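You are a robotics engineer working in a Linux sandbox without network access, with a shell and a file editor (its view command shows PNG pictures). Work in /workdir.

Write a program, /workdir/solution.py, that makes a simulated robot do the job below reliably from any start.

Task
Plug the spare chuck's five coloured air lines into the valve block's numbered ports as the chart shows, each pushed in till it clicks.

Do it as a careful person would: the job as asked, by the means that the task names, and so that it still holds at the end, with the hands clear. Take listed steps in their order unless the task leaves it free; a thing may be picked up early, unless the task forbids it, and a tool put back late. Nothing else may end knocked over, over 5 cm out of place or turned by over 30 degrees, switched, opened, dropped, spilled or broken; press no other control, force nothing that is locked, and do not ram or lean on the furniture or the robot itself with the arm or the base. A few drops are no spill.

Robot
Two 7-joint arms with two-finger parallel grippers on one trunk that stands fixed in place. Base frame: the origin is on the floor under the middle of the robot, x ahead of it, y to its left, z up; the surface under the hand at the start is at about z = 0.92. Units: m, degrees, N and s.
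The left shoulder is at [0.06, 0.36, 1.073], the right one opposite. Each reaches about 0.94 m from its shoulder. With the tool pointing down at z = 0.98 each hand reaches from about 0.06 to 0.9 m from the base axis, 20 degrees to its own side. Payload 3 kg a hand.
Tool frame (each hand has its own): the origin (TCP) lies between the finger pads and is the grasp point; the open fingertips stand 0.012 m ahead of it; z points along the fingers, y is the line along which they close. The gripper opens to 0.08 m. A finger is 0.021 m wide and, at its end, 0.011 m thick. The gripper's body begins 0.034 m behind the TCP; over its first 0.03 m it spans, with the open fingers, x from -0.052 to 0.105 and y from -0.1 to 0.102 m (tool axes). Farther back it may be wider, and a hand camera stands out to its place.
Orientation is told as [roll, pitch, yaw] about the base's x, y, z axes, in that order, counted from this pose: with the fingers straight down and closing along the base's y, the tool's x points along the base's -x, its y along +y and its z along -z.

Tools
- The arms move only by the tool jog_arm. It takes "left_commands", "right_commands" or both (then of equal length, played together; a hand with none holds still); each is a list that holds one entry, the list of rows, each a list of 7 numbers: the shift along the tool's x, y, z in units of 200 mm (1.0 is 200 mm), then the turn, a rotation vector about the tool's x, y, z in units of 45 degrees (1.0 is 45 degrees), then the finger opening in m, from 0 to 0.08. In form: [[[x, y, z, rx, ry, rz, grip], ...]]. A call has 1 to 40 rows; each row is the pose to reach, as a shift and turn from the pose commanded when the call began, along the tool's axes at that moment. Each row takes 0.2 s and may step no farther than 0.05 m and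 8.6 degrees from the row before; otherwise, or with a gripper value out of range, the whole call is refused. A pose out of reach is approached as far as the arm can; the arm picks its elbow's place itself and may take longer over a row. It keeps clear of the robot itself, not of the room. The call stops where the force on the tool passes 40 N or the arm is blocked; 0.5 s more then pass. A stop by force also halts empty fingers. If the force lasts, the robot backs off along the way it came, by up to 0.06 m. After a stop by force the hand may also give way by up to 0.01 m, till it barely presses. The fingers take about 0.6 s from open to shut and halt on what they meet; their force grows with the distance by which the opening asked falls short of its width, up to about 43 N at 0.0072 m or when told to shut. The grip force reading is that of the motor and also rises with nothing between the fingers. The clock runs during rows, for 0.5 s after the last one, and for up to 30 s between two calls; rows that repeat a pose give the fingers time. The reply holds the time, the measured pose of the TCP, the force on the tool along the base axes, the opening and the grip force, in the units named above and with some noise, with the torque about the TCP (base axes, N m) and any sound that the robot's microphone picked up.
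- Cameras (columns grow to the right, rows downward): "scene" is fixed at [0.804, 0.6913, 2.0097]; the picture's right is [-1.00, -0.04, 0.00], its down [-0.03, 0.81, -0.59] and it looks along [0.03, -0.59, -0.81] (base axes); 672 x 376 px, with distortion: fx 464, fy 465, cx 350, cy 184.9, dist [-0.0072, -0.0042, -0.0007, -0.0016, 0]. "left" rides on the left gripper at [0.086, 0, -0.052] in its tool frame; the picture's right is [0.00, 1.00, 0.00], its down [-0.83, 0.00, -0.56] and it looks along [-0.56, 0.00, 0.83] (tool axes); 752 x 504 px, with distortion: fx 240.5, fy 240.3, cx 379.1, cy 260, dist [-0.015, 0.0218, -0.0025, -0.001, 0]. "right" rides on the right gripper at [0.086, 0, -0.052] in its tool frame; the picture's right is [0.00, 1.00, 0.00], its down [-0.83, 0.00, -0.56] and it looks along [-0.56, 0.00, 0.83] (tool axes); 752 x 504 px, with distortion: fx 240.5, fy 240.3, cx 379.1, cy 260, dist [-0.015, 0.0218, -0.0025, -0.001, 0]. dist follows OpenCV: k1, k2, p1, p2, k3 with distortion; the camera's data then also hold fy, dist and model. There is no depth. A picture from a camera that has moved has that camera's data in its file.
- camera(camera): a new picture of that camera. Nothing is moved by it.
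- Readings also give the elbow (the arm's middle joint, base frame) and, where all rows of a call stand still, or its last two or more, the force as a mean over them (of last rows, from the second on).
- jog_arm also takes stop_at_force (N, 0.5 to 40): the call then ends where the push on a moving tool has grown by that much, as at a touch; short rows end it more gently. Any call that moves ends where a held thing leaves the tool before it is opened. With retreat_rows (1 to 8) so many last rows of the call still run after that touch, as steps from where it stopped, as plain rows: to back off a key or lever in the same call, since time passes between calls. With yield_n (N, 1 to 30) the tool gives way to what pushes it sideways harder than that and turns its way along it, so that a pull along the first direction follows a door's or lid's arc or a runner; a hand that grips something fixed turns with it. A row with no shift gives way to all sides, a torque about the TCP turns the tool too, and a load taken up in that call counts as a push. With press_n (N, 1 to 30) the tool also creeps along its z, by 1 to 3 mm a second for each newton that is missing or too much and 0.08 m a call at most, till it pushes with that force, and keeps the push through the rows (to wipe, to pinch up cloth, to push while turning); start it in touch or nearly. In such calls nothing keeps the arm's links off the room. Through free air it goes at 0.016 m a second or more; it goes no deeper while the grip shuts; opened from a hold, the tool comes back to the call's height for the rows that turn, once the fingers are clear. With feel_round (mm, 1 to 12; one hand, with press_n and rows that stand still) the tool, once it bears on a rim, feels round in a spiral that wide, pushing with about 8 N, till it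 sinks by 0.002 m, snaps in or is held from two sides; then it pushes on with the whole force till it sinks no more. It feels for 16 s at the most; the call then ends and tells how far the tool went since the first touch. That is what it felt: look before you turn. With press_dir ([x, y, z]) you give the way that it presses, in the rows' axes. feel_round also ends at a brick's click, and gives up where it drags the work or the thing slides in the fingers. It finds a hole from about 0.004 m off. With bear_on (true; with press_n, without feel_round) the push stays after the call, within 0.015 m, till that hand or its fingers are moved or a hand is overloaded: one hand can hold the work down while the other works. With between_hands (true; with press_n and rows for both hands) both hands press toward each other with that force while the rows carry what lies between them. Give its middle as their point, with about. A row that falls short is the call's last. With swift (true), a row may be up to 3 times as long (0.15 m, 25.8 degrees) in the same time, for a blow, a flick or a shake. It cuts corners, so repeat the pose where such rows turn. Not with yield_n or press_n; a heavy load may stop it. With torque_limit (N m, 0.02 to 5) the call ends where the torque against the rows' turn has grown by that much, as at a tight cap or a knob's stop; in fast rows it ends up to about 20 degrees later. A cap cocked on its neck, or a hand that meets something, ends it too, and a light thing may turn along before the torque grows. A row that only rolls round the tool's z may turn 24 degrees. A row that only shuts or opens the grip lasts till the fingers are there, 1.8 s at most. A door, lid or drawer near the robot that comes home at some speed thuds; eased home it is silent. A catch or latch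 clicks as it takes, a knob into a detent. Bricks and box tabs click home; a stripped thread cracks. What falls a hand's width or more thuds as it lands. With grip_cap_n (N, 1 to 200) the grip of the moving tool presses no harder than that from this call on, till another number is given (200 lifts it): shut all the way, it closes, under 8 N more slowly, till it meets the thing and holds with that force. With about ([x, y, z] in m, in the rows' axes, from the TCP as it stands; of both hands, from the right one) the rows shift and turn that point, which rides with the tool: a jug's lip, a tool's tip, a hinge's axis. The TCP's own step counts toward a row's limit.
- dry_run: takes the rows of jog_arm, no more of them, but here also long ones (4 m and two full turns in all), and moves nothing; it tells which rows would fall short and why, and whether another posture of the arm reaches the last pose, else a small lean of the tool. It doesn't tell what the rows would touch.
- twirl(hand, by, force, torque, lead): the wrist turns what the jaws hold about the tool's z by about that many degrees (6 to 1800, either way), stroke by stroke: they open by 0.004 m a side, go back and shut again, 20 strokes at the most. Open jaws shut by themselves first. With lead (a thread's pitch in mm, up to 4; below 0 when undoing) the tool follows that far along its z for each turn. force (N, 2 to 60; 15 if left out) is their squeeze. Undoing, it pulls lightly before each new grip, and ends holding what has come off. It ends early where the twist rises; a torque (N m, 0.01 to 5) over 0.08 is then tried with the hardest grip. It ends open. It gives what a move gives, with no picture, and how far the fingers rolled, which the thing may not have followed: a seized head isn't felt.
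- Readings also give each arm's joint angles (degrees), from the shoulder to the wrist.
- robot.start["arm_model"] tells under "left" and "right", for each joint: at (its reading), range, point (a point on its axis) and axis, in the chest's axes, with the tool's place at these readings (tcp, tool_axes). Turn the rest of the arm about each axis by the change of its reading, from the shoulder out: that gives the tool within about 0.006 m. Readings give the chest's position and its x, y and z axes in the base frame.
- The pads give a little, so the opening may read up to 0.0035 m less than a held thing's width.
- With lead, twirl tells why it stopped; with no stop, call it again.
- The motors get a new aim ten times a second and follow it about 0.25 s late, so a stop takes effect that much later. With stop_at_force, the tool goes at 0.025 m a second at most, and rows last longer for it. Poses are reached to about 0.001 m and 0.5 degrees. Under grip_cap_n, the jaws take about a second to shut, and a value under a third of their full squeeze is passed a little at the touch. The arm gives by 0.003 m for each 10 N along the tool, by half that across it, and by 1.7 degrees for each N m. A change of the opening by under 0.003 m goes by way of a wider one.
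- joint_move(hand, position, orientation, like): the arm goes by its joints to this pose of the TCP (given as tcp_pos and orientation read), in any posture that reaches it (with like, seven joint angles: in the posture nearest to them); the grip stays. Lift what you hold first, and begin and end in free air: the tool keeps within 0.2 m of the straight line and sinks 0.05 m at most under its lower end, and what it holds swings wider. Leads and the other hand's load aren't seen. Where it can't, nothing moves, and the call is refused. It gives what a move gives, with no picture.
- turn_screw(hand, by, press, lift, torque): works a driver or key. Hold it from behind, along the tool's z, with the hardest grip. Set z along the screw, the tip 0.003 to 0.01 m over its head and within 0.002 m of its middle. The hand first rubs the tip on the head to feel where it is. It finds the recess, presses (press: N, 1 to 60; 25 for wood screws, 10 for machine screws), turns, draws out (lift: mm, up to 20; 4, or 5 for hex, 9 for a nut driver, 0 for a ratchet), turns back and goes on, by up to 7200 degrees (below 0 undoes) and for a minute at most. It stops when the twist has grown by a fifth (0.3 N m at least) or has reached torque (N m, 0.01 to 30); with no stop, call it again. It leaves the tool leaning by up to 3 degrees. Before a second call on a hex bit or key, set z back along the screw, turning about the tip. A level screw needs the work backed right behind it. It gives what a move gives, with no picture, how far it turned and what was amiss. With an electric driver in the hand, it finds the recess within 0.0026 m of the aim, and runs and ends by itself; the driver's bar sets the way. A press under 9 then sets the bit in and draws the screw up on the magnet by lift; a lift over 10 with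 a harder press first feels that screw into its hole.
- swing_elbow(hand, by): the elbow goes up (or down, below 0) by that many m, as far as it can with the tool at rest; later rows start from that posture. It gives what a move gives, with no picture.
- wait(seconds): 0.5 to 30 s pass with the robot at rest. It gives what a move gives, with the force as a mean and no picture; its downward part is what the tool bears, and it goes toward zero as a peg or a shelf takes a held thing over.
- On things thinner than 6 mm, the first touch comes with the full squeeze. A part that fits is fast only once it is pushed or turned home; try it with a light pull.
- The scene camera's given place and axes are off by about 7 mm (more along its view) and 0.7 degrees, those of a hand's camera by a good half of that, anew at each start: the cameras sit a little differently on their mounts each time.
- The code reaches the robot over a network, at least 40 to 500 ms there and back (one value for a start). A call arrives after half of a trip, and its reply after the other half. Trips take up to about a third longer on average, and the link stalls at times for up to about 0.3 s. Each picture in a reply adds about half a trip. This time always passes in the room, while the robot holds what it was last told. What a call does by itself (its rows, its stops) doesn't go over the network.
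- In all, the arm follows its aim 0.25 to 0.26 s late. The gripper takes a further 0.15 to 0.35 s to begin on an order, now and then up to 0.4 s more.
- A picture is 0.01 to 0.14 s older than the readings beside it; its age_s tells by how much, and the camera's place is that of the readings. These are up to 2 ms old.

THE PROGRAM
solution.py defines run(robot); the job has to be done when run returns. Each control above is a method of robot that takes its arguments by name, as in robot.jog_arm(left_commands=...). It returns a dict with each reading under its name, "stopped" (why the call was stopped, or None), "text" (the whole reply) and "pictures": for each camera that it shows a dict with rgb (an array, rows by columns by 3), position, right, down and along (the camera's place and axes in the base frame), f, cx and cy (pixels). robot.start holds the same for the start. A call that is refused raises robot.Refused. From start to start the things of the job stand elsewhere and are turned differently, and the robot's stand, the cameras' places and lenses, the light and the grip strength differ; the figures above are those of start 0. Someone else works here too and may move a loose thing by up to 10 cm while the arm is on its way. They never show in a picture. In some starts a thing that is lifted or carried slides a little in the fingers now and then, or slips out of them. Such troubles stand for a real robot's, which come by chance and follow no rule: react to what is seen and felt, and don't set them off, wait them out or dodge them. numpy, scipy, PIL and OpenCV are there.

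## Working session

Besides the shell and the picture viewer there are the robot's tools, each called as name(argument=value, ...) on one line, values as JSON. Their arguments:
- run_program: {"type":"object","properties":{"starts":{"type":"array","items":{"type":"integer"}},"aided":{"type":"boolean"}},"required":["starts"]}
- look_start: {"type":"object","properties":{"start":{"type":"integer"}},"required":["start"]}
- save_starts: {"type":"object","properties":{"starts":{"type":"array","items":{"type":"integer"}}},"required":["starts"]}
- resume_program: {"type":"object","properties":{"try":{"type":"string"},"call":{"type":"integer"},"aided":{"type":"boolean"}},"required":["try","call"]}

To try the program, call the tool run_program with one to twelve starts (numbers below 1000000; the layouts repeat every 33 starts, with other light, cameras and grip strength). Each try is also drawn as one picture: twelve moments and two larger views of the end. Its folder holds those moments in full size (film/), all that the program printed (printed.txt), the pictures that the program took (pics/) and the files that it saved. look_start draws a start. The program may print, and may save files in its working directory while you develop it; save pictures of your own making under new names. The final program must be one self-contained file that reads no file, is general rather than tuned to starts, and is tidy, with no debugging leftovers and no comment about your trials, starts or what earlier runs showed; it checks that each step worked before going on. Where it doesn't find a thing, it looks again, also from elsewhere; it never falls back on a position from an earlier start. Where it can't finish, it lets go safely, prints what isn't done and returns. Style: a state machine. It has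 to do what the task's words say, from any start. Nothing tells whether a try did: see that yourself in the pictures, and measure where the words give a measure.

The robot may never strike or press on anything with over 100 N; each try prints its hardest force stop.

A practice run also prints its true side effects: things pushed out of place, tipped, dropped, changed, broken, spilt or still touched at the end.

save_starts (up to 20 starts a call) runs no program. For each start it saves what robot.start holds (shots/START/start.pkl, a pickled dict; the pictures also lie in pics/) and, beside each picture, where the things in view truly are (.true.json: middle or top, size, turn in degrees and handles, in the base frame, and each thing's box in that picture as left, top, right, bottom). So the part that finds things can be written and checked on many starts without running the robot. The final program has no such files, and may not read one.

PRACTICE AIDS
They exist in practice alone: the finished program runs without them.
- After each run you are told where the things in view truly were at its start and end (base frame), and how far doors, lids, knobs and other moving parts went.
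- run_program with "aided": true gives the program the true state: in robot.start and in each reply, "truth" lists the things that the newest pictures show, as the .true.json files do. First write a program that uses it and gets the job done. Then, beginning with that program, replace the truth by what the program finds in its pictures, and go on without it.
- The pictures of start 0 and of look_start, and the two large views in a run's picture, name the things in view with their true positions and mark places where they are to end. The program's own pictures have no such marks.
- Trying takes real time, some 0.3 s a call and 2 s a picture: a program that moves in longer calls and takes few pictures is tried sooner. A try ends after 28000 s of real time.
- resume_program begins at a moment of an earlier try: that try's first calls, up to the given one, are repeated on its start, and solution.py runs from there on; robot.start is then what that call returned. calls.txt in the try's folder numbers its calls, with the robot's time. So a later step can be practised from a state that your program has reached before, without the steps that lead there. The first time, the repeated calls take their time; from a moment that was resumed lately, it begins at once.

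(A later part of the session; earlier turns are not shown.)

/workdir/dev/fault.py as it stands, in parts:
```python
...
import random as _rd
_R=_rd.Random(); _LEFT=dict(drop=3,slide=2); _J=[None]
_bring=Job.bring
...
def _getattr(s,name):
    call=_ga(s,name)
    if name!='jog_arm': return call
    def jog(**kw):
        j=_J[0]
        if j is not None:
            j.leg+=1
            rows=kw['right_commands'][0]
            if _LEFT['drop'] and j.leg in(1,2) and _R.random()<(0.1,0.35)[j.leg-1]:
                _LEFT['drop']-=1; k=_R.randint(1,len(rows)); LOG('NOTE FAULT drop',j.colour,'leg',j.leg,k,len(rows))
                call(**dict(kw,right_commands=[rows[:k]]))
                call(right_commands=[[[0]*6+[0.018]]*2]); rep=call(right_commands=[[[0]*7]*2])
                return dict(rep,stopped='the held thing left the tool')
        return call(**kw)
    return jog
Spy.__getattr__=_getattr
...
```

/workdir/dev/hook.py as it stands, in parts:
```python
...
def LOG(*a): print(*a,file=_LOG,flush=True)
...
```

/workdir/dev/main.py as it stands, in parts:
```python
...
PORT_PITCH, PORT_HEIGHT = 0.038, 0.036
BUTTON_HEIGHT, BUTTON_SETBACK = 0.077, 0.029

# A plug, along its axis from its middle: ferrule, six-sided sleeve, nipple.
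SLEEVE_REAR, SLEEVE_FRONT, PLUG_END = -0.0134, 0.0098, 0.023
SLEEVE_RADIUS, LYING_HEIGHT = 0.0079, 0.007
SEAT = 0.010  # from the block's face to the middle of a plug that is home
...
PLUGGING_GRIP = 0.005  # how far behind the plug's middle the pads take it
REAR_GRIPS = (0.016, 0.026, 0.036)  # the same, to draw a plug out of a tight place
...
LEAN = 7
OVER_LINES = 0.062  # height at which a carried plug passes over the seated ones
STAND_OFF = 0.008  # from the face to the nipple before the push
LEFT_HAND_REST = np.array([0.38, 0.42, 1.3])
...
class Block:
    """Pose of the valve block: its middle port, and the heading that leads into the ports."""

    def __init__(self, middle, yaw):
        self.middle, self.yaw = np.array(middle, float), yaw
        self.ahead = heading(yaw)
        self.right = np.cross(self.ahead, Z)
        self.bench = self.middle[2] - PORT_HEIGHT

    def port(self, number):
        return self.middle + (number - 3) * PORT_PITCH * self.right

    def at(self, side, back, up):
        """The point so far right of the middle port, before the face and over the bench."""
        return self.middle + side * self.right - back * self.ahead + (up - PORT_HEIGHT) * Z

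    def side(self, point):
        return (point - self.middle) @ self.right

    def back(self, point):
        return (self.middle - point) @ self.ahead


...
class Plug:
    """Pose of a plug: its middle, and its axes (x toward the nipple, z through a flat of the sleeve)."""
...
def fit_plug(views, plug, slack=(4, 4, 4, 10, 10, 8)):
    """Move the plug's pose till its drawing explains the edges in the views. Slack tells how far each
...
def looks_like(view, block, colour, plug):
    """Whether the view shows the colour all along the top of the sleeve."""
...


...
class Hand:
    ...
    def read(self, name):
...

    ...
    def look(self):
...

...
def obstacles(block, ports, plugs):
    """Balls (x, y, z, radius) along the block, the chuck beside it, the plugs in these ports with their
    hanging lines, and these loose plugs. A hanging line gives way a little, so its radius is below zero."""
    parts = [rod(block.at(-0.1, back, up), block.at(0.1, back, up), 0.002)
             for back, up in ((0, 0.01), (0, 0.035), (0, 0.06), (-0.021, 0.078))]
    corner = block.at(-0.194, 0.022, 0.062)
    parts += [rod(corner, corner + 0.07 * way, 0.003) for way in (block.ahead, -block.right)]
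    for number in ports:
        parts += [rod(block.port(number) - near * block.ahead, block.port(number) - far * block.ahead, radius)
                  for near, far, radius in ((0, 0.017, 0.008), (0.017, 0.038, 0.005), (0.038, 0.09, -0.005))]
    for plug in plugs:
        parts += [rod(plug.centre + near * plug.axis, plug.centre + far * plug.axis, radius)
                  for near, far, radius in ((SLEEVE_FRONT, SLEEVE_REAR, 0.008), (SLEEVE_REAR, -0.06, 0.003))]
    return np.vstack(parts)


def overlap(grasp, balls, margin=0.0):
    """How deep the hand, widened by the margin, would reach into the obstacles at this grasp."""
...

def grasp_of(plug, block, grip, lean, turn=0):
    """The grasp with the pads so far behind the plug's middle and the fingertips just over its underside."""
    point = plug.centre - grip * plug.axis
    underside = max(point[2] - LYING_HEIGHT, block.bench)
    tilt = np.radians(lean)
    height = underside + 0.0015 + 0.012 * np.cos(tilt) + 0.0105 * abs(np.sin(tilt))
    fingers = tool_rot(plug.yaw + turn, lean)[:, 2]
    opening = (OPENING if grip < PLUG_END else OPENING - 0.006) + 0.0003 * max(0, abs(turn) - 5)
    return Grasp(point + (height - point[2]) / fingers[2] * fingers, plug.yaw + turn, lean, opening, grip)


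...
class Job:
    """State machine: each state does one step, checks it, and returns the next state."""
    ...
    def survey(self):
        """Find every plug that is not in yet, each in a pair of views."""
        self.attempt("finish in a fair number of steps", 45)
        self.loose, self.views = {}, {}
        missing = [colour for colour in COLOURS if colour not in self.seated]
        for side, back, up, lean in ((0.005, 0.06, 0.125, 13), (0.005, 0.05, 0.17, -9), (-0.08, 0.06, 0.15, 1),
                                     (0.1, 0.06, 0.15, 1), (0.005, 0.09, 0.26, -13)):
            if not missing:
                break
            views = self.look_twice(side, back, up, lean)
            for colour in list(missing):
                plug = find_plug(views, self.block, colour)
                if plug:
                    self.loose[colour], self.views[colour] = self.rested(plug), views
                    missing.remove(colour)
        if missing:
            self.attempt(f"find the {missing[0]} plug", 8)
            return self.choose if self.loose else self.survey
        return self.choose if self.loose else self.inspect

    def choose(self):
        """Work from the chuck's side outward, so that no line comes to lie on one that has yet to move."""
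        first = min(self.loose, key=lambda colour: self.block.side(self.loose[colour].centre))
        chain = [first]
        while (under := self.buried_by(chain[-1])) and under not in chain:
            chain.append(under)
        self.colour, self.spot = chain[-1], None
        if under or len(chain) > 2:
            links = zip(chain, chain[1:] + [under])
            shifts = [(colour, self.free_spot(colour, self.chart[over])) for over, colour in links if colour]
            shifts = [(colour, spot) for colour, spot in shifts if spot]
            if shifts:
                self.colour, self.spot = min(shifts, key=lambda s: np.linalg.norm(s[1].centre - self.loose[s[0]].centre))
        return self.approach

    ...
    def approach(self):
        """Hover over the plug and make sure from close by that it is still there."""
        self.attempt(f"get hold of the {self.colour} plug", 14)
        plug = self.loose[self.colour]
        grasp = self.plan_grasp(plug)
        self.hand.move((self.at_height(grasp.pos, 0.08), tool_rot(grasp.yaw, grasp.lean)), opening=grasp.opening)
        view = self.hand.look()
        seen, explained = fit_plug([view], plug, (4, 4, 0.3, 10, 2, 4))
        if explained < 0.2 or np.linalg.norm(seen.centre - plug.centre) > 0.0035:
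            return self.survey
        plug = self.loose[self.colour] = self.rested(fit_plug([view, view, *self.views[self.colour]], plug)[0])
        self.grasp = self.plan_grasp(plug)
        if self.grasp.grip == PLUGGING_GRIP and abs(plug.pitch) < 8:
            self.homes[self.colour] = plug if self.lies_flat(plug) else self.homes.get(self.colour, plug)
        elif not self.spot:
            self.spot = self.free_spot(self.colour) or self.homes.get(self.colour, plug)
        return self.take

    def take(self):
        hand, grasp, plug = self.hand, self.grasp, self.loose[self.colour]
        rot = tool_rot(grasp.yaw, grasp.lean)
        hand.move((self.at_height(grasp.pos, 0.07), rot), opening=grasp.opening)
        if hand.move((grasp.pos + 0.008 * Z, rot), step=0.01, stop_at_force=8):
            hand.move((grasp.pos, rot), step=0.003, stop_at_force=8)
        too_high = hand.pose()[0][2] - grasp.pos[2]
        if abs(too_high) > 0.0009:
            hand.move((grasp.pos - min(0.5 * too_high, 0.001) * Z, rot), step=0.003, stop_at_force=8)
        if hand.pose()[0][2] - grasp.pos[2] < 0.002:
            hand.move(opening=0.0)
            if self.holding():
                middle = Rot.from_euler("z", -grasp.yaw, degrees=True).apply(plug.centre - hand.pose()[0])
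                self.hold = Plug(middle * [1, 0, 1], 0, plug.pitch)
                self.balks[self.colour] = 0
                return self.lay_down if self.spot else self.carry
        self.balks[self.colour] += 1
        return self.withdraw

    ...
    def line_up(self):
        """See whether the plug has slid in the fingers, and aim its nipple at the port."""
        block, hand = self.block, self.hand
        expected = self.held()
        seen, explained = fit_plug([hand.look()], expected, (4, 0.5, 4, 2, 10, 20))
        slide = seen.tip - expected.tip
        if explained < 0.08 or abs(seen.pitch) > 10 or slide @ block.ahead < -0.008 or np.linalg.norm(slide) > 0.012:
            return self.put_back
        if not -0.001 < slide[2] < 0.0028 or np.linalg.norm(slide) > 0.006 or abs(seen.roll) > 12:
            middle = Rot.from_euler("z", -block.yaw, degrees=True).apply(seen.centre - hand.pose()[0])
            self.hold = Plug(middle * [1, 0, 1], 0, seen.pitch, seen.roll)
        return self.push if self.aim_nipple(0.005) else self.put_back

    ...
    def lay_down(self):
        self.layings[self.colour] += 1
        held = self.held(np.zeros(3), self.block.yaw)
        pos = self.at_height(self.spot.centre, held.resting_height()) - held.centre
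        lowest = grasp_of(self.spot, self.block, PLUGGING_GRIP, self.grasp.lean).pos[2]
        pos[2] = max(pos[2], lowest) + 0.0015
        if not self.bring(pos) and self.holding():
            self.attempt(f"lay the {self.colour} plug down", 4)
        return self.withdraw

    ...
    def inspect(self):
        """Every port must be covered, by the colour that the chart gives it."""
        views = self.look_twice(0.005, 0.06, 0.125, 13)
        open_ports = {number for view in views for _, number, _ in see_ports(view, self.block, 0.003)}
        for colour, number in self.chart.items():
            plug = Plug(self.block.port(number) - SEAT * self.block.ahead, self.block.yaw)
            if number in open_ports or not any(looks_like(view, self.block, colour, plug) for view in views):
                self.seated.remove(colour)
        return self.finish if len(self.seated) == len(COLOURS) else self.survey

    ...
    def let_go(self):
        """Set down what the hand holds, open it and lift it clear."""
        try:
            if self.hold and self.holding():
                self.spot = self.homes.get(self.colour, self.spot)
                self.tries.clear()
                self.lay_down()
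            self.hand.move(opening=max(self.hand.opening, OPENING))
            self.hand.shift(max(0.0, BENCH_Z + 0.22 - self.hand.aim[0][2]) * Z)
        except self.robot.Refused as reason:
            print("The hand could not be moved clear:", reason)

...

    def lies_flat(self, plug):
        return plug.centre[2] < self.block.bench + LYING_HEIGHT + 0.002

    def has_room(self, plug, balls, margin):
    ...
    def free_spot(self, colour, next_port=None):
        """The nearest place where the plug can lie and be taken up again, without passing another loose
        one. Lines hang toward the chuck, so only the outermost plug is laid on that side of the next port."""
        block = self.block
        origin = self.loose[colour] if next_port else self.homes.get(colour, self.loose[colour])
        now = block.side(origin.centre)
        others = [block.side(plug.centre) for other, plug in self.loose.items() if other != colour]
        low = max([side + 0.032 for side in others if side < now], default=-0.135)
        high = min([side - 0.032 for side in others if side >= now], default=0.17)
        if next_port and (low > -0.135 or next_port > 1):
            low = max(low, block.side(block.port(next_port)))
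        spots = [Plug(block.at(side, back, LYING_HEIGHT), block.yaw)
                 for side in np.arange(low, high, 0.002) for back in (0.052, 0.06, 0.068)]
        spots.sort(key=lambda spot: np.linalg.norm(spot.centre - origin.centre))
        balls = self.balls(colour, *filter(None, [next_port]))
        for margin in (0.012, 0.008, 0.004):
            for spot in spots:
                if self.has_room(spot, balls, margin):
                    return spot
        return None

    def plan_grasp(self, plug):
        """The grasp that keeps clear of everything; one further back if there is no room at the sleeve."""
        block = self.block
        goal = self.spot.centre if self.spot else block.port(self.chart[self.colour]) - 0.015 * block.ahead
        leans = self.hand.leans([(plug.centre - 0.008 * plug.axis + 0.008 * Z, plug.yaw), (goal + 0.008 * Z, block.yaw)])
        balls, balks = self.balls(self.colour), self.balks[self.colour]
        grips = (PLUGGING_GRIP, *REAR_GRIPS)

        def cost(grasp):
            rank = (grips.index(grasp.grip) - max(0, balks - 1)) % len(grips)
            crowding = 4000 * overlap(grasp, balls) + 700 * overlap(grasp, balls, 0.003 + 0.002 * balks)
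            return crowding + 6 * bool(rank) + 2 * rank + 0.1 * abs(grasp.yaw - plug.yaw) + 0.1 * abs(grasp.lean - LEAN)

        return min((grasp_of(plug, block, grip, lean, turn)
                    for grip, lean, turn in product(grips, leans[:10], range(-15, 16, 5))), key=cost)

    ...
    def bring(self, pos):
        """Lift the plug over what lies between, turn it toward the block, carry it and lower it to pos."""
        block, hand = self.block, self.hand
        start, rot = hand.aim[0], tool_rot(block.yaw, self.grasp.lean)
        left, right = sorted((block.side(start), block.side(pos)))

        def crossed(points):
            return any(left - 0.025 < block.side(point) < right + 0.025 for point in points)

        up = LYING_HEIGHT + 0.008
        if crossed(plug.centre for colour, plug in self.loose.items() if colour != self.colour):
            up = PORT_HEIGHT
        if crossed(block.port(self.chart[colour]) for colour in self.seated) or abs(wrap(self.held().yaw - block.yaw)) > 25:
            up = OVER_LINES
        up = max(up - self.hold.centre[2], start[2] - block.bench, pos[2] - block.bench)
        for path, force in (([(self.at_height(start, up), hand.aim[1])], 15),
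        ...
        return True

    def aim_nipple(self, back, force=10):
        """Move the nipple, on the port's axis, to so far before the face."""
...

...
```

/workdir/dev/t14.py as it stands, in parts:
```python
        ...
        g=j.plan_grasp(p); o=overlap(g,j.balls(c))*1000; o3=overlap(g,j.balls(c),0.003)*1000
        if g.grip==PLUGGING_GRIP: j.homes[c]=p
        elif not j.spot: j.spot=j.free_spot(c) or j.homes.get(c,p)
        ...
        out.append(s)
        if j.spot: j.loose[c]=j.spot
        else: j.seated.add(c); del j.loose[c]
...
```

```bash
cd /workdir; python - <<'EOF'
s=open('dev/main.py').read()
def rep(a,b):
    global s
    assert s.count(a)==1,(s.count(a),a)
    s=s.replace(a,b)
rep('''OVER_LINES = 0.062  # height at which a carried plug passes over the seated ones
''','''OVER_BENCH, OVER_LOOSE, OVER_SEATED = 0.021, 0.036, 0.062  # heights at which a carried plug clears these
''')
rep("up = LYING_HEIGHT + 0.008\n","up = OVER_BENCH\n")
rep("            up = PORT_HEIGHT\n","            up = OVER_LOOSE\n")
rep("up = OVER_LINES","up = OVER_SEATED")
rep('''BUTTON_HEIGHT, BUTTON_SETBACK = 0.077, 0.029
''','''BUTTON_HEIGHT, BUTTON_SETBACK = 0.077, 0.029
CHUCK_CORNER = (-0.194, 0.022, 0.062)  # of the chuck that is bolted down beside it, as in Block.at
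''')
rep("corner = block.at(-0.194, 0.022, 0.062)","corner = block.at(*CHUCK_CORNER)")
rep('''"""Pose of the valve block: its middle port, and the heading that leads into the ports."""''',
    '''"""Pose of the valve block: its middle port, and the heading that leads into the ports.
    These are numbered from the left."""''')
rep('''    def at(self, side, back, up):''','''    def seat(self, number):
        """Pose of a plug that is home in this port."""
        return Plug(self.port(number) - SEAT * self.ahead, self.yaw)

    def at(self, side, back, up):''')
rep('''            plug = Plug(self.block.port(number) - SEAT * self.block.ahead, self.block.yaw)
            if number in open_ports or not any(looks_like(view, self.block, colour, plug) for view in views):
''','''            if number in open_ports or not any(looks_like(view, self.block, colour, self.block.seat(number)) for view in views):
''')
rep('''def grasp_of(plug, block, grip, lean, turn=0):
    """The grasp with the pads so far behind the plug's middle and the fingertips just over its underside."""
    point = plug.centre - grip * plug.axis
    underside = max(point[2] - LYING_HEIGHT, block.bench)
    tilt = np.radians(lean)
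    height = underside + 0.0015 + 0.012 * np.cos(tilt) + 0.0105 * abs(np.sin(tilt))
''','''def height_over(level, lean):
    """Height of the TCP at which the fingertips just clear this level."""
    return level + 0.0015 + 0.012 * np.cos(np.radians(lean)) + 0.0105 * abs(np.sin(np.radians(lean)))


def grasp_of(plug, block, grip, lean, turn=0):
    """The grasp with the pads so far behind the plug's middle and the fingertips just over its underside."""
    point = plug.centre - grip * plug.axis
    height = height_over(max(point[2] - LYING_HEIGHT, block.bench), lean)
''')
rep('''        lowest = grasp_of(self.spot, self.block, PLUGGING_GRIP, self.grasp.lean).pos[2]
        pos[2] = max(pos[2], lowest) + 0.0015
''','''        pos[2] = max(pos[2], height_over(self.block.bench, self.grasp.lean)) + 0.0015
''')
rep('''                    missing.remove(colour)
''','''                    self.homes.setdefault(colour, plug)
                    missing.remove(colour)
''')
rep('''        first = min(self.loose, key=lambda colour: self.block.side(self.loose[colour].centre))
        chain = [first]
''','''        for colour in filter(self.hangs_in_port, self.loose):
            self.colour, self.spot = colour, None
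            return self.approach
        chain = [min(self.loose, key=lambda colour: self.block.side(self.loose[colour].centre))]
''')
rep('''        if self.grasp.grip == PLUGGING_GRIP and abs(plug.pitch) < 8:
            self.homes[self.colour] = plug if self.lies_flat(plug) else self.homes.get(self.colour, plug)
        elif not self.spot:
            self.spot = self.free_spot(self.colour) or self.homes.get(self.colour, plug)
        return self.take
''','''        fit_to_plug_in = self.grasp.grip == PLUGGING_GRIP and abs(plug.pitch) < 8
        if fit_to_plug_in and plug.centre[2] < self.block.bench + LYING_HEIGHT + 0.002:
            self.homes[self.colour] = plug
        if not (fit_to_plug_in or self.spot or self.hangs_in_port(self.colour)):
            self.spot = self.free_spot(self.colour) or self.homes[self.colour]
        return self.take
''')
rep('''                return self.lay_down if self.spot else self.carry
''','''                if self.spot:
                    return self.lay_down
                return self.push if self.hangs_in_port(self.colour) else self.carry
''')
rep('''    def lies_flat(self, plug):
        return plug.centre[2] < self.block.bench + LYING_HEIGHT + 0.002
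''','''    def hangs_in_port(self, colour):
        """Whether this loose plug was left with its nipple in its port."""
        tip = self.loose[colour].tip
        off_axis = np.linalg.norm(np.cross(tip - self.block.port(self.chart[colour]), self.block.ahead))
        return self.block.back(tip) < 0 and off_axis < 0.005
''')
rep("origin = self.loose[colour] if next_port else self.homes.get(colour, self.loose[colour])","origin = (self.loose if next_port else self.homes)[colour]")
rep("self.spot = self.homes.get(self.colour, self.spot)","self.spot = self.homes[self.colour]")
rep('''        goal = self.spot.centre if self.spot else block.port(self.chart[self.colour]) - 0.015 * block.ahead
        leans = self.hand.leans([(plug.centre - 0.008 * plug.axis + 0.008 * Z, plug.yaw), (goal + 0.008 * Z, block.yaw)])
        balls, balks = self.balls(self.colour), self.balks[self.colour]
        grips = (PLUGGING_GRIP, *REAR_GRIPS)
''','''        goal = self.spot or block.seat(self.chart[self.colour])
        leans = self.hand.leans([(grasp_of(end, block, PLUGGING_GRIP, LEAN).pos, end.yaw) for end in (plug, goal)])
        balls, balks = self.balls(self.colour), self.balks[self.colour]
        grips = (PLUGGING_GRIP,) if self.hangs_in_port(self.colour) else (PLUGGING_GRIP, *REAR_GRIPS)
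''')
rep('''            crowding = 4000 * overlap(grasp, balls) + 700 * overlap(grasp, balls, 0.003 + 0.002 * balks)
''','''            clash = overlap(grasp, balls) + overlap(grasp_of(goal, block, PLUGGING_GRIP, grasp.lean), balls)
            crowding = 4000 * clash + 700 * overlap(grasp, balls, 0.003 + 0.002 * balks)
''')
rep("fit_plug([hand.look()], expected, (4, 0.5, 4, 2, 10, 20))","fit_plug([hand.look()], expected, (2, 1, 4, 2, 10, 20))")
rep("abs(seen.pitch) > 10 or","abs(seen.pitch) > 12 or")
rep("if not -0.001 < slide[2] < 0.0028 or","if not -0.001 < slide[2] < 0.0025 or")
open('dev/main.py','w').write(s)
f=open('dev/fault.py').read()
f=f.replace("dict(drop=3,slide=2)","dict(drop=2,slide=2,half=3)")
f+='''
_push=Job.push
def push(s):
    if _LEFT['half'] and _R.random()<0.5:
        _LEFT['half']-=1; d=_R.choice([-0.002,-0.004,-0.006,-0.009,-0.017]); LOG('NOTE FAULT half',d)
        s.aim_nipple(d,24); return s.withdraw
    return _push(s)
Job.push=push
'''
open('dev/fault.py','w').write(f)
EOF
sed -i 's/if g.grip==PLUGGING_GRIP: j.homes\[c\]=p/if g.grip==PLUGGING_GRIP: j.homes[c]=p/; s/    return j$/    j.homes=dict(j.loose); return j/; s/if j.spot: j.loose\[c\]=j.spot/if j.spot: j.loose[c]=j.spot; j.layings[c]+=1/' dev/t14.py; python dev/t14.py | grep -v "^[0-9]" | sort | cut -c6- | sed -E 's/>\([^)]*\)/>/g; s/\[[^]]*\]//g; s/ [0-9.]*s$//' | sort | uniq -c
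cat dev/main.py dev/hook.py dev/fault.py > solution.py
```

```text
      1  B R> G> W> Y R W G
      1  B R> W> Y G> R W G
      1  B Y G> G> R W G
      2  B Y G> R W G
      4  G> R> W Y> B Y R G
      2  W> Y> B Y G> R W G
      1  Y B G> R W G
      1  Y> B G> R> W Y R G
      1  Y> B R> W> Y G> R W G
      4  Y> B W> Y G> R W G
     13  Y> B Y G> R W G
      2  Y> B Y R W G
```

run_program(starts=[74,81,85,92,96], aided=true)

```text
start 74: the program ran to its end; ended at 482 s after 278 calls; force stops 1, the hardest at 53 N; side effects: none; picture: runs/014_start74/film.png
truly, at the start (base frame, m): yellow air line middle [0.544, 0.143, 0.925]; yellow air plug middle [0.621, 0.123, 0.927], turned -48.0 degrees; blue air line middle [0.554, 0.124, 0.923]; blue air plug middle [0.666, 0.098, 0.927], turned -41.0 degrees; white air line middle [0.552, 0.111, 0.923]; white air plug middle [0.691, 0.072, 0.927], turned -48.0 degrees; red air line middle [0.558, 0.097, 0.923]; red air plug middle [0.732, 0.056, 0.927], turned -47.0 degrees; green air line middle [0.555, 0.074, 0.923]; green air plug middle [0.743, 0.012, 0.927], turned -42.0 degrees; port chart middle [0.403, 0.347, 0.987], turned -52.0 degrees; finished parts tray middle [0.629, 0.488, 0.935], turned -45.0 degrees; nail brush middle [0.792, 0.212, 0.937], turned -45.0 degrees; finished workpiece middle [0.792, 0.354, 0.933], turned 35.0 degrees
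truly, at the end (base frame, m): yellow air line middle [0.6, 0.147, 0.938]; yellow air plug middle [0.707, 0.144, 0.956], turned -45.0 degrees; blue air line middle [0.569, 0.145, 0.933]; blue air plug middle [0.68, 0.171, 0.956], turned -45.0 degrees; white air line middle [0.594, 0.12, 0.931]; white air plug middle [0.76, 0.09, 0.956], turned -45.0 degrees; red air line middle [0.594, 0.099, 0.928]; red air plug middle [0.785, 0.061, 0.955], turned -44.0 degrees; green air line middle [0.542, 0.112, 0.929]; green air plug middle [0.734, 0.117, 0.956], turned -45.0 degrees; nail brush middle [0.792, 0.212, 0.937], turned -45.0 degrees; hex key middle [0.898, 0.106, 0.922], turned -35.0 degrees; sponge middle [0.948, 0.184, 0.936]; port chart middle [0.403, 0.347, 0.987], turned -52.0 degrees; finished workpiece middle [0.792, 0.354, 0.933], turned 35.0 degrees; rubber stamp middle [0.905, 0.297, 0.959], turned -45.0 degrees
truly, parts that move: air supply valve turns from 0 (shut) to 90 (open) degrees: 90 at the start, 90 to 90 on the way, 90 at the end; chuck valve turns from 0 (shut) to 90 (open) degrees: 0 at the start, 0 to 0 on the way, 0 at the end
Done: blue in port 1, yellow in port 2, green in port 3, white in port 4, red in port 5

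start 81: the program ran to its end; ended at 395 s after 286 calls; force stops 2, the hardest at 51 N; side effects: none; picture: runs/014_start81/film.png
truly, at the start (base frame, m): yellow air line middle [0.526, 0.044, 0.923]; yellow air plug middle [0.619, 0.043, 0.927], turned -42.0 degrees; blue air line middle [0.517, 0.018, 0.923]; blue air plug middle [0.629, -0.011, 0.927], turned -42.0 degrees; white air line middle [0.519, 0.001, 0.923]; white air plug middle [0.651, -0.038, 0.927], turned -39.0 degrees; red air line middle [0.521, -0.014, 0.923]; red air plug middle [0.686, -0.061, 0.927], turned -42.0 degrees; green air line middle [0.535, -0.033, 0.923]; green air plug middle [0.744, -0.089, 0.927], turned -45.0 degrees; port chart middle [0.363, 0.248, 0.987], turned -47.0 degrees; finished parts tray middle [0.594, 0.382, 0.935], turned -45.0 degrees; finished workpiece middle [0.757, 0.247, 0.933], turned 35.0 degrees; nail brush middle [0.757, 0.106, 0.937], turned -45.0 degrees
truly, at the end (base frame, m): yellow air line middle [0.561, 0.041, 0.937]; yellow air plug middle [0.672, 0.038, 0.956], turned -44.0 degrees; blue air line middle [0.536, 0.042, 0.931]; blue air plug middle [0.645, 0.065, 0.956], turned -44.0 degrees; white air line middle [0.557, 0.015, 0.931]; white air plug middle [0.725, -0.016, 0.955], turned -45.0 degrees; red air line middle [0.563, -0.005, 0.93]; red air plug middle [0.752, -0.043, 0.956], turned -45.0 degrees; green air line middle [0.505, -0.001, 0.928]; green air plug middle [0.698, 0.011, 0.956], turned -45.0 degrees; nail brush middle [0.757, 0.106, 0.937], turned -45.0 degrees; hex key middle [0.863, 0.0, 0.922], turned -35.0 degrees; sponge middle [0.912, 0.078, 0.936]; finished workpiece middle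 [0.757, 0.247, 0.933], turned 35.0 degrees; rubber stamp middle [0.87, 0.191, 0.959], turned -45.0 degrees; port chart middle [0.363, 0.248, 0.987], turned -47.0 degrees
truly, parts that move: air supply valve turns from 0 (shut) to 90 (open) degrees: 90 at the start, 90 to 90 on the way, 90 at the end; chuck valve turns from 0 (shut) to 90 (open) degrees: 0 at the start, 0 to 0 on the way, 0 at the end
Done: blue in port 1, yellow in port 2, green in port 3, white in port 4, red in port 5

start 85: the program ran to its end; ended at 400 s after 262 calls; force stops 1, the hardest at 41 N; side effects: none; picture: runs/014_start85/film.png
truly, at the start (base frame, m): yellow air line middle [0.512, -0.032, 0.923]; yellow air plug middle [0.596, -0.048, 0.927], turned -48.0 degrees; blue air line middle [0.511, -0.047, 0.923]; blue air plug middle [0.626, -0.071, 0.927], turned -52.0 degrees; white air line middle [0.517, -0.065, 0.923]; white air plug middle [0.655, -0.095, 0.927], turned -43.0 degrees; red air line middle [0.519, -0.087, 0.923]; red air plug middle [0.671, -0.132, 0.927], turned -49.0 degrees; green air line middle [0.537, -0.105, 0.923]; green air plug middle [0.752, -0.161, 0.927], turned -47.0 degrees; finished workpiece middle [0.757, 0.177, 0.933], turned 35.0 degrees; finished parts tray middle [0.594, 0.311, 0.935], turned -45.0 degrees; nail brush middle [0.757, 0.035, 0.937], turned -45.0 degrees; rubber stamp middle [0.87, 0.12, 0.959], turned -45.0 degrees; steel parts dish middle [0.813, 0.389, 0.941], turned -45.0 degrees; cut-out slug middle [0.675, 0.476, 0.929], turned -50.0 degrees
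truly, at the end (base frame, m): yellow air line middle [0.562, -0.03, 0.937]; yellow air plug middle [0.671, -0.033, 0.956], turned -45.0 degrees; blue air line middle [0.536, -0.029, 0.932]; blue air plug middle [0.644, -0.006, 0.956], turned -45.0 degrees; white air line middle [0.557, -0.057, 0.931]; white air plug middle [0.725, -0.086, 0.956], turned -45.0 degrees; red air line middle [0.57, -0.078, 0.93]; red air plug middle [0.752, -0.113, 0.956], turned -45.0 degrees; green air line middle [0.505, -0.074, 0.929]; green air plug middle [0.699, -0.059, 0.956], turned -45.0 degrees; nail brush middle [0.757, 0.035, 0.937], turned -45.0 degrees; hex key middle [0.863, -0.071, 0.922], turned -35.0 degrees; sponge middle [0.912, 0.007, 0.936]; finished workpiece middle [0.757, 0.177, 0.933], turned 35.0 degrees; rubber stamp middle [0.87, 0.12, 0.959], turned -45.0 degrees; air supply valve middle [1.023, -0.095, 0.982], turned to 90.0 degrees (shut 0.0, open 90.0)
truly, parts that move: air supply valve turns from 0 (shut) to 90 (open) degrees: 90 at the start, 90 to 90 on the way, 90 at the end; chuck valve turns from 0 (shut) to 90 (open) degrees: 0 at the start, 0 to 0 on the way, 0 at the end
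Done: blue in port 1, yellow in port 2, green in port 3, white in port 4, red in port 5

start 92: the program ran to its end; ended at 382 s after 248 calls; force stops 0; side effects: none; picture: runs/014_start92/film.png
truly, at the start (base frame, m): yellow air line middle [0.505, 0.109, 0.925]; yellow air plug middle [0.576, 0.097, 0.927], turned -46.0 degrees; blue air line middle [0.519, 0.097, 0.923]; blue air plug middle [0.636, 0.085, 0.927], turned -42.0 degrees; white air line middle [0.52, 0.08, 0.923]; white air plug middle [0.661, 0.058, 0.927], turned -43.0 degrees; red air line middle [0.519, 0.057, 0.923]; red air plug middle [0.684, 0.006, 0.927], turned -44.0 degrees; green air line middle [0.521, 0.04, 0.923]; green air plug middle [0.712, -0.022, 0.927], turned -42.0 degrees; port chart middle [0.38, 0.322, 0.987], turned -20.0 degrees; finished parts tray middle [0.594, 0.453, 0.935], turned -45.0 degrees; finished workpiece middle [0.756, 0.318, 0.933], turned 35.0 degrees; nail brush middle [0.757, 0.177, 0.937], turned -45.0 degrees; rubber stamp middle [0.87, 0.262, 0.959], turned -45.0 degrees; cut-out slug middle [0.675, 0.618, 0.929], turned -50.0 degrees
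truly, at the end (base frame, m): yellow air line middle [0.566, 0.11, 0.939]; yellow air plug middle [0.671, 0.109, 0.955], turned -46.0 degrees; blue air line middle [0.534, 0.112, 0.932]; blue air plug middle [0.645, 0.136, 0.956], turned -45.0 degrees; white air line middle [0.555, 0.085, 0.93]; white air plug middle [0.725, 0.055, 0.955], turned -46.0 degrees; red air line middle [0.564, 0.066, 0.931]; red air plug middle [0.752, 0.028, 0.956], turned -45.0 degrees; green air line middle [0.506, 0.077, 0.928]; green air plug middle [0.698, 0.082, 0.956], turned -44.0 degrees; nail brush middle [0.757, 0.177, 0.937], turned -45.0 degrees; hex key middle [0.863, 0.071, 0.922], turned -35.0 degrees; sponge middle [0.912, 0.149, 0.936]; port chart middle [0.38, 0.322, 0.987], turned -20.0 degrees; finished workpiece middle [0.756, 0.318, 0.933], turned 35.0 degrees; rubber stamp middle [0.87, 0.262, 0.959], turned -45.0 degrees
truly, parts that move: air supply valve turns from 0 (shut) to 90 (open) degrees: 90 at the start, 90 to 90 on the way, 90 at the end; chuck valve turns from 0 (shut) to 90 (open) degrees: 0 at the start, 0 to 0 on the way, 0 at the end
Done: blue in port 1, yellow in port 2, green in port 3, white in port 4, red in port 5

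start 96: the program ran to its end; ended at 402 s after 242 calls; force stops 1, the hardest at 44 N; side effects: none; picture: runs/014_start96/film.png
truly, at the start (base frame, m): yellow air line middle [0.395, -0.225, 0.923]; yellow air plug middle [0.454, -0.29, 0.927], turned -96.0 degrees; blue air line middle [0.374, -0.245, 0.923]; blue air plug middle [0.43, -0.337, 0.927], turned -90.0 degrees; white air line middle [0.37, -0.256, 0.923]; white air plug middle [0.451, -0.371, 0.927], turned -91.0 degrees; red air line middle [0.354, -0.271, 0.923]; red air plug middle [0.433, -0.418, 0.927], turned -93.0 degrees; green air line middle [0.349, -0.286, 0.923]; green air plug middle [0.46, -0.464, 0.927], turned -97.0 degrees; port chart middle [0.423, -0.007, 0.987], turned -82.0 degrees; hex key middle [0.61, -0.51, 0.922], turned -80.0 degrees; finished parts tray middle [0.69, -0.05, 0.935], turned -90.0 degrees; nail brush middle [0.61, -0.36, 0.937], turned -90.0 degrees
truly, at the end (base frame, m): yellow air line middle [0.425, -0.269, 0.936]; yellow air plug middle [0.501, -0.348, 0.955], turned -92.0 degrees; blue air line middle [0.408, -0.25, 0.931]; blue air plug middle [0.502, -0.31, 0.956], turned -90.0 degrees; white air line middle [0.405, -0.285, 0.932]; white air plug middle [0.502, -0.424, 0.955], turned -89.0 degrees; red air line middle [0.397, -0.304, 0.929]; red air plug middle [0.502, -0.462, 0.956], turned -90.0 degrees; green air line middle [0.358, -0.264, 0.929]; green air plug middle [0.497, -0.386, 0.955], turned -90.0 degrees; nail brush middle [0.61, -0.36, 0.937], turned -90.0 degrees; hex key middle [0.61, -0.51, 0.922], turned -80.0 degrees; sponge middle [0.7, -0.49, 0.936]; finished workpiece middle [0.71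, -0.26, 0.933], turned -10.0 degrees; rubber stamp middle [0.75, -0.38, 0.959], turned -90.0 degrees; air supply valve middle [0.706, -0.641, 0.982], turned to 90.0 degrees (shut 0.0, open 90.0)
truly, parts that move: air supply valve turns from 0 (shut) to 90 (open) degrees: 90 at the start, 90 to 90 on the way, 90 at the end; chuck valve turns from 0 (shut) to 90 (open) degrees: 0 at the start, 0 to 0 on the way, 0 at the end
Done: blue in port 1, yellow in port 2, green in port 3, white in port 4, red in port 5
```

```bash
cd /workdir; python dev/sum.py runs/014*; awk '/FAULT half/{c++} c==3' runs/014_start96/log.txt | sed -E "s/stopped in row ([0-9]+) \(right hand\): the force on the tool /STOP \1 /; s/changed by as much[^']*//; s/ T \[[^]]*\]//; s/j4 [0-9.]* //" | grep -v "camera" | cut -c1-200 | head -60
```

```text
014_start74 Y>-0.18 [drop] B [drop] !put_back Y>-0.18 Y>-0.18 Y>-0.18 B [slide] rear26 Y>-0.18 Y [slide] [half] G>6.16 R [half] !heard: snap#197 [half] !balk:r W G | Done
014_start81 Y>-0.18 Y>-0.18 [drop] Y>-0.18 [drop] B Y [slide] G>6.16 R W [half] !stop@take#175 !balk:w !stop@take#186 !balk:w rear16 W>3.55 W [half] !heard: snap#220 [half] !balk:w !heard: pop#252 [slide] !again G | Done
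014_start85 Y>-0.18 [drop] Y>-0.18 [drop] Y>-0.18 B [half] !heard: snap#83 !heard: pop#102 [slide] !again [half] !stop@line_up#105 B G>6.16 R>5.05 Y [half] W R ~ G ~ | Done
014_start92 Y>-0.18 B [drop] !put_back B W>3.05 Y [half] G>6.16 R [half] W [half] G [drop] !put_back G [slide] | Done
014_start96 G>5.16 [drop] G>6.21 [drop] G>6.21 R>5.05 W [half] Y>-0.18 B [slide] Y W R G [half] | Done
```

```bash
cd /workdir; for r in 74 81 85 96; do echo == $r; grep -B5 -A1 "passed its limit" runs/014_start$r/log.txt | sed -E "s/stopped in row ([0-9]+) \(right hand\): the force on the tool /STOP \1 /; s/changed by as much[^']*//; s/ T \[[^]]*\]//; s/j4 [0-9.]* //" | cut -c1-190; done
```

```text
== 74
#222 t386.4 jog_ r [0.7751, 0.0531, 0.9643] [-0.1, -17.1, 43.6] F [0.5, -1.1, -0.4] gap 0.0134 27.9  
STATE push red  hold [ 7.9 -0.  -9.2] p4.3 r0.0
#223 t388.3 jog_ r [0.7799, 0.056, 0.9631] [0.1, -16.1, 44.5] F [3.9, 2.3, -0.1] gap 0.013 28.2 ['STOP 5 '] {'stop_at_force': 24}
#224 t390.1 jog_ r [0.7807, 0.0567, 0.9634] [0.2, -15.4, 44.6] F [-20.2, -14.1, 3.0] gap 0.013 28.2  {'stop_at_force': 28}
#225 t391.8 jog_ r [0.7855, 0.0614, 0.9636] [0.2, -15.0, 44.8] F [-27.3, -21.8, 3.2] gap 0.0131 27.5  {'stop_at_force': 28}
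#226 t393.0 jog_ r [0.7856, 0.0614, 0.9638] [0.2, -14.6, 44.9] F [-4.7, -4.4, 2.2] gap 0.013 27.8 ['STOP 2 passed its limit at 53 N (the readings are from after the'] {'stop_at_force': 28}
STATE try_pull red  hold [ 7.9 -0.  -9.2] p4.3 r0.0
== 81
NOTE fit 1 d [-2.7 -1.7  2.6] tip d [-2.8 -1.6  2. ] p 0.7 r -0.2 expl 0.29
#104 t150.3 jog_ r [0.6526, 0.0203, 0.9635] [0.0, 3.0, 45.0] F [-0.4, 0.6, 0.5] gap 0.0149 32.6  {'stop_at_force': 10}
STATE push yellow  hold [ 8.4  0.  -8.9] p2.2 r0.0
#105 t152.3 jog_ r [0.6664, 0.0319, 0.9627] [0.3, 3.0, 45.6] F [-12.7, -10.6, 1.2] gap 0.0149 33.6  {'stop_at_force': 24}
      moved yellow air plug [0.657, 0.024, 0.957] -> [0.67, 0.036, 0.956] -44.0 90
#106 t153.7 jog_ r [0.6682, 0.0333, 0.9627] [0.9, 2.4, 46.9] F [-6.7, -3.6, 2.8] gap 0.0149 33.0 ['heard: snap', 'STOP 4 passed its limit at 42 N (the readings are from after the'] {'stop_at
      moved yellow air plug [0.67, 0.036, 0.956] -> [0.672, 0.038, 0.956] -43.0 91
--
#245 t336.5 jog_ r [0.7155, -0.0233, 0.963] [0.1, -7.2, 42.5] F [0.8, -0.9, 0.0] gap 0.0148 32.8  
STATE push white  hold [ 5.9 -0.  -7.3] p3.5 r0.0
#246 t337.9 jog_ r [0.721, -0.0201, 0.9633] [0.2, -6.5, 44.8] F [-16.8, -11.8, 6.6] gap 0.0148 33.4  {'stop_at_force': 24}
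      moved white air plug [0.72, -0.019, 0.955] -> [0.725, -0.016, 0.956] -45.0 91
#247 t339.3 jog_ r [0.7232, -0.0177, 0.9627] [0.3, -5.9, 44.8] F [-28.2, -21.6, 7.3] gap 0.0148 33.2  {'stop_at_force': 28}
#248 t340.3 jog_ r [0.7243, -0.0166, 0.9627] [0.3, -5.5, 45.0] F [-6.5, -4.8, 2.9] gap 0.0148 33.5 ['STOP 3 passed its limit at 51 N (the readings are from after the'] {'stop_at_force': 28}
#249 t341.9 jog_ r [0.7245, -0.0166, 0.9629] [0.5, -4.8, 45.0] F [-6.0, -3.8, 2.2] gap 0.0148 33.3 ['STOP 4 '] {'stop_at_force': 28}
== 85
#94 t140.6 jog_ r [0.6394, -0.0092, 0.963] [0.1, -7.1, 45.1] F [0.7, 0.4, -0.7] gap 0.0216 0.0  {'stop_at_force': 8}
#95 t141.9 jog_ r [0.6398, -0.0103, 0.9632] [0.0, -7.1, 44.9] F [0.0, -2.6, -0.4] gap 0.0144 39.4  
STATE push blue  hold [ 5.9  0.  -7.4] p-0.7 r0.0
#96 t143.2 jog_ r [0.6401, -0.0103, 0.9634] [0.1, -6.8, 45.1] F [-10.8, -11.4, 1.4] gap 0.0144 40.2  {'stop_at_force': 24}
#97 t144.7 jog_ r [0.6412, -0.0094, 0.963] [0.0, -5.8, 45.0] F [-29.1, -26.0, 6.5] gap 0.0144 40.1  {'stop_at_force': 28}
#98 t145.7 jog_ r [0.6422, -0.0085, 0.9628] [0.0, -5.8, 45.0] F [-0.5, -2.2, 1.8] gap 0.0144 40.0 ['STOP 2 passed its limit at 41 N (the readings are from after the'] {'stop_at_force': 28}
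#99 t147.2 jog_ r [0.6423, -0.0085, 0.963] [0.2, -5.2, 45.0] F [-5.0, -3.5, 1.6] gap 0.0144 40.1 ['STOP 4 '] {'stop_at_force': 28}
== 96
STATE push green  hold [ 5.9  0.  -7.1] p8.5 r0.0
#229 t383.8 jog_ r [0.492, -0.3864, 0.9601] [0.2, -6.2, 0.6] F [-0.1, 0.0, 0.3] gap 0.013 27.2 ['STOP 5 '] {'stop_at_force': 24}
      moved green air plug [0.491, -0.388, 0.953] -> [0.497, -0.386, 0.953] -94.0 98
#230 t385.4 jog_ r [0.4933, -0.3862, 0.9595] [0.2, -5.6, 0.5] F [-24.7, -1.2, 6.5] gap 0.013 27.1  {'stop_at_force': 28}
#231 t387.0 jog_ r [0.4999, -0.3864, 0.9585] [0.2, -5.3, 0.5] F [-27.4, -1.1, 4.7] gap 0.013 27.0  {'stop_at_force': 28}
#232 t388.3 jog_ r [0.5004, -0.3866, 0.9585] [0.8, -5.1, 0.7] F [-3.2, 1.8, 3.2] gap 0.013 26.8 ['STOP 3 passed its limit at 44 N (the readings are from after the'] {'stop_at_force': 28}
STATE try_pull green  hold [ 5.9  0.  -7.1] p8.5 r0.0
```

```bash
cd /workdir; cat > dev/sh <<'EOF'
#!/bin/bash
# dev/sh RUN FROM TO : log lines between two calls
sed -n "/^#$2 /,/^#$3 /p" $1/log.txt | sed -E "s/stopped in row ([0-9]+) \(right hand\): the force on the tool /STOP \1 /; s/changed by as much[^']*//; s/\(the readings[^']*//; s/ T \[[^]]*\]//; s/j4 [0-9.]* //; s/ jog_ r//; s/stop_at_force/saf/" | grep -v "camera\|errs" | cut -c1-${4:-170}
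EOF
chmod +x dev/sh; dev/sh runs/014_start96 215 237; echo; dev/sh runs/014_start74 195 229 | grep -v "^#[0-9]* t.*gap 0.02[0-9]* [0-9.]* *$"
```

```text
#215 t363.1 [0.4859, -0.3868, 0.9674] [0.2, -7.0, 0.4] F [-3.5, 4.6, 2.4] gap 0.0129 27.3  {'saf': 24}
      moved green air plug [0.482, -0.387, 0.956] -> [0.492, -0.387, 0.956] -88.0 89
STATE withdraw green  hold [  8.   -0.  -11.6] p1.6 r-31.1
#216 t365.2 [0.4859, -0.3866, 0.9676] [0.2, -7.0, 0.5] F [0.3, -0.2, -0.2] gap 0.022 0.0  
      moved green air plug [0.492, -0.387, 0.956] -> [0.492, -0.388, 0.953] -90.0 98
#217 t366.8 [0.4836, -0.386, 1.01] [0.2, -7.0, 0.0] F [-0.1, -1.1, -1.6] gap 0.022 0.2  
STATE survey green  
#218 t368.4 [0.453, -0.3676, 1.046] [0.1, -13.0, -17.9] F [-0.1, 0.4, 0.3] gap 0.022 0.1  
#220 t371.0 [0.4508, -0.4181, 1.0429] [0.1, -13.0, 18.2] F [-0.7, 0.4, -0.3] gap 0.022 0.1  
SURVEY G(3.04,21,33.3 y4 p10) seated ['blue', 'red', 'white', 'yellow']
STATE choose green  
STATE approach green  
#222 t373.5 [0.4873, -0.3891, 0.9987] [-0.1, -7.0, 4.3] F [-0.1, 0.1, -0.7] gap 0.022 0.1  
NOTE fit 1 d [-0.5 -0.1  0.1] tip d [-0.4 -0.1 -0.3] p 8.6 r 29.0 expl 0.40
STATE take green  
NOTE grasp grip 0.005 turn 0 lean 7 overlap 0.0 0.0 (3.04,21,33.0 y4 p8) err [-0.8 -0.3 -0.2] [ 0.4854 -0.3887  0.9597]
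#224 t375.6 [0.4858, -0.3888, 0.9888] [-0.1, -7.1, 4.4] F [0.9, 0.0, -0.2] gap 0.022 0.0  
#225 t377.5 [0.4858, -0.3888, 0.9687] [-0.1, -7.1, 4.4] F [0.3, 0.7, -0.1] gap 0.022 0.0  {'saf': 8}
#226 t379.2 [0.4859, -0.3899, 0.961] [-0.1, -7.1, 4.4] F [-0.2, 0.1, -0.1] gap 0.022 0.0  {'saf': 8}
#227 t380.4 [0.486, -0.3898, 0.96] [-0.1, -7.1, 4.4] F [0.7, -0.4, 0.1] gap 0.022 0.1  {'saf': 8}
#228 t381.8 [0.4854, -0.3889, 0.9599] [0.2, -6.7, 4.5] F [-0.4, 2.6, -0.1] gap 0.0131 27.6  
STATE push green  hold [ 5.9  0.  -7.1] p8.5 r0.0
#229 t383.8 [0.492, -0.3864, 0.9601] [0.2, -6.2, 0.6] F [-0.1, 0.0, 0.3] gap 0.013 27.2 ['STOP 5 '] {'saf': 24}
      moved green air plug [0.491, -0.388, 0.953] -> [0.497, -0.386, 0.953] -94.0 98
#230 t385.4 [0.4933, -0.3862, 0.9595] [0.2, -5.6, 0.5] F [-24.7, -1.2, 6.5] gap 0.013 27.1  {'saf': 28}
#231 t387.0 [0.4999, -0.3864, 0.9585] [0.2, -5.3, 0.5] F [-27.4, -1.1, 4.7] gap 0.013 27.0  {'saf': 28}
#232 t388.3 [0.5004, -0.3866, 0.9585] [0.8, -5.1, 0.7] F [-3.2, 1.8, 3.2] gap 0.013 26.8 ['STOP 3 passed its limit at 44 N '] {'saf': 28}
STATE try_pull green  hold [ 5.9  0.  -7.1] p8.5 r0.0
#233 t389.5 [0.5004, -0.3866, 0.9585] [0.8, -5.1, 0.7] F [-5.6, -1.0, 3.1] gap 0.013 26.9  
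#234 t391.4 [0.4993, -0.3866, 0.9584] [0.6, -5.1, 0.6] F [-1.1, 0.1, 2.5] gap 0.013 26.5 ['STOP 5 '] {'saf': 14}
#235 t392.6 [0.4993, -0.3866, 0.9584] [0.6, -5.2, 0.6] F [-1.1, -0.4, 2.6] gap 0.013 26.7  
STATE withdraw green  hold [ 5.9  0.  -7.1] p8.5 r0.0
#236 t394.1 [0.4991, -0.3867, 0.9574] [0.6, -5.2, 0.7] F [-0.8, 2.1, 0.9] gap 0.0215 0.1  
#237 t395.9 [0.4942, -0.3854, 1.0092] [0.6, -5.2, 0.6] F [0.3, -0.1, -0.7] gap 0.0222 0.1  

NOTE fit 1 d [-1.6 -0.6  1.1] tip d [-1.6 -0.5  1.3] p 0.6 r 0.0 expl 0.32
#196 t345.1 [0.7694, 0.0457, 0.9638] [-0.1, -16.9, 44.9] F [-0.5, -1.0, 0.2] gap 0.0148 28.1  {'saf': 10}
NOTE FAULT half -0.017
#197 t347.3 [0.7828, 0.0585, 0.9653] [0.0, -16.6, 44.9] F [-9.9, -6.8, 1.0] gap 0.0147 27.9 ['heard: snap'] {'saf': 24}
      moved red air plug [0.774, 0.051, 0.955] -> [0.788, 0.064, 0.956] -45.0 90
STATE withdraw red  hold [ 7.9 -0.  -9.2] p0.0 r0.0
STATE survey red  
SURVEY R(5.00,10,36.2 y-0 p1) G(6.15,68,7.0 y-12 p0) W(3.04,72,7.6 y-3 p3) seated ['blue', 'yellow']
STATE choose red  
STATE approach red  
NOTE fit 1 d [-0.  -0.1  0.1] tip d [-0.  -0.1 -0.4] p -0.7 r -2.4 expl 0.42
STATE take red  
NOTE grasp grip 0.005 turn 0 lean 17 overlap 0.0 0.0 (5.00,10,36.4 y0 p-0) err [-0.8  0.1  0.3] [0.7817 0.0586 0.9654]
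#207 t362.7 [0.7818, 0.0594, 0.9732] [-0.1, -17.1, 45.0] F [0.1, -0.3, 1.0] gap 0.0218 0.0  {'saf': 8}
#208 t364.4 [0.7823, 0.0583, 0.9662] [-0.1, -17.1, 45.0] F [0.8, -0.5, 0.2] gap 0.0218 0.1  {'saf': 8}
#209 t365.9 [0.7823, 0.0583, 0.9662] [-0.1, -17.2, 45.0] F [0.4, 0.0, -0.2] gap 0.0147 28.0  
NOTE FAULT half -0.004
#210 t367.5 [0.7762, 0.0528, 0.9662] [-0.1, -17.2, 45.0] F [2.5, 1.7, 0.8] gap 0.0147 27.6  {'saf': 24}
      moved red air plug [0.788, 0.064, 0.956] -> [0.782, 0.058, 0.956] -45.0 90
STATE withdraw red  hold [ 7.6  0.  -9.9] p-0.0 r0.0
STATE survey red  
SURVEY R(4.98,18,35.1 y-2 p4) G(6.14,68,7.0 y-12 p0) W(3.05,72,7.0 y-2 p0) seated ['blue', 'yellow']
STATE choose red  
STATE approach red  
NOTE fit 1 d [-0.2 -0.1  0.1] tip d [-0.3  0.  -0. ] p 4.0 r -0.4 expl 0.46
STATE take red  
NOTE grasp grip 0.005 turn 0 lean 17 overlap 0.0 0.0 (4.98,19,35.2 y-1 p4) err [-1.1  0.4  1.1] [0.7753 0.0531 0.9637]
#220 t383.0 [0.7758, 0.0531, 0.9722] [0.0, -17.1, 43.2] F [-0.3, -0.3, 0.5] gap 0.0217 0.0  {'saf': 8}
#221 t384.7 [0.7749, 0.0534, 0.9641] [0.0, -17.0, 43.2] F [-0.1, 0.2, -0.5] gap 0.0217 0.0  {'saf': 8}
#222 t386.4 [0.7751, 0.0531, 0.9643] [-0.1, -17.1, 43.6] F [0.5, -1.1, -0.4] gap 0.0134 27.9  
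STATE push red  hold [ 7.9 -0.  -9.2] p4.3 r0.0
#223 t388.3 [0.7799, 0.056, 0.9631] [0.1, -16.1, 44.5] F [3.9, 2.3, -0.1] gap 0.013 28.2 ['STOP 5 '] {'saf': 24}
#224 t390.1 [0.7807, 0.0567, 0.9634] [0.2, -15.4, 44.6] F [-20.2, -14.1, 3.0] gap 0.013 28.2  {'saf': 28}
#225 t391.8 [0.7855, 0.0614, 0.9636] [0.2, -15.0, 44.8] F [-27.3, -21.8, 3.2] gap 0.0131 27.5  {'saf': 28}
#226 t393.0 [0.7856, 0.0614, 0.9638] [0.2, -14.6, 44.9] F [-4.7, -4.4, 2.2] gap 0.013 27.8 ['STOP 2 passed its limit at 53 N '] {'saf': 28}
STATE try_pull red  hold [ 7.9 -0.  -9.2] p4.3 r0.0
#227 t394.2 [0.7855, 0.0614, 0.9638] [0.2, -14.6, 44.9] F [-4.5, -5.2, 2.4] gap 0.013 27.9  
#228 t395.9 [0.7854, 0.0613, 0.9638] [0.2, -14.8, 44.8] F [0.1, -1.2, 1.2] gap 0.013 27.3 ['STOP 4 '] {'saf': 14}
#229 t397.2 [0.7854, 0.0613, 0.9637] [0.2, -14.8, 44.8] F [0.9, -0.1, 2.6] gap 0.013 28.2  
```

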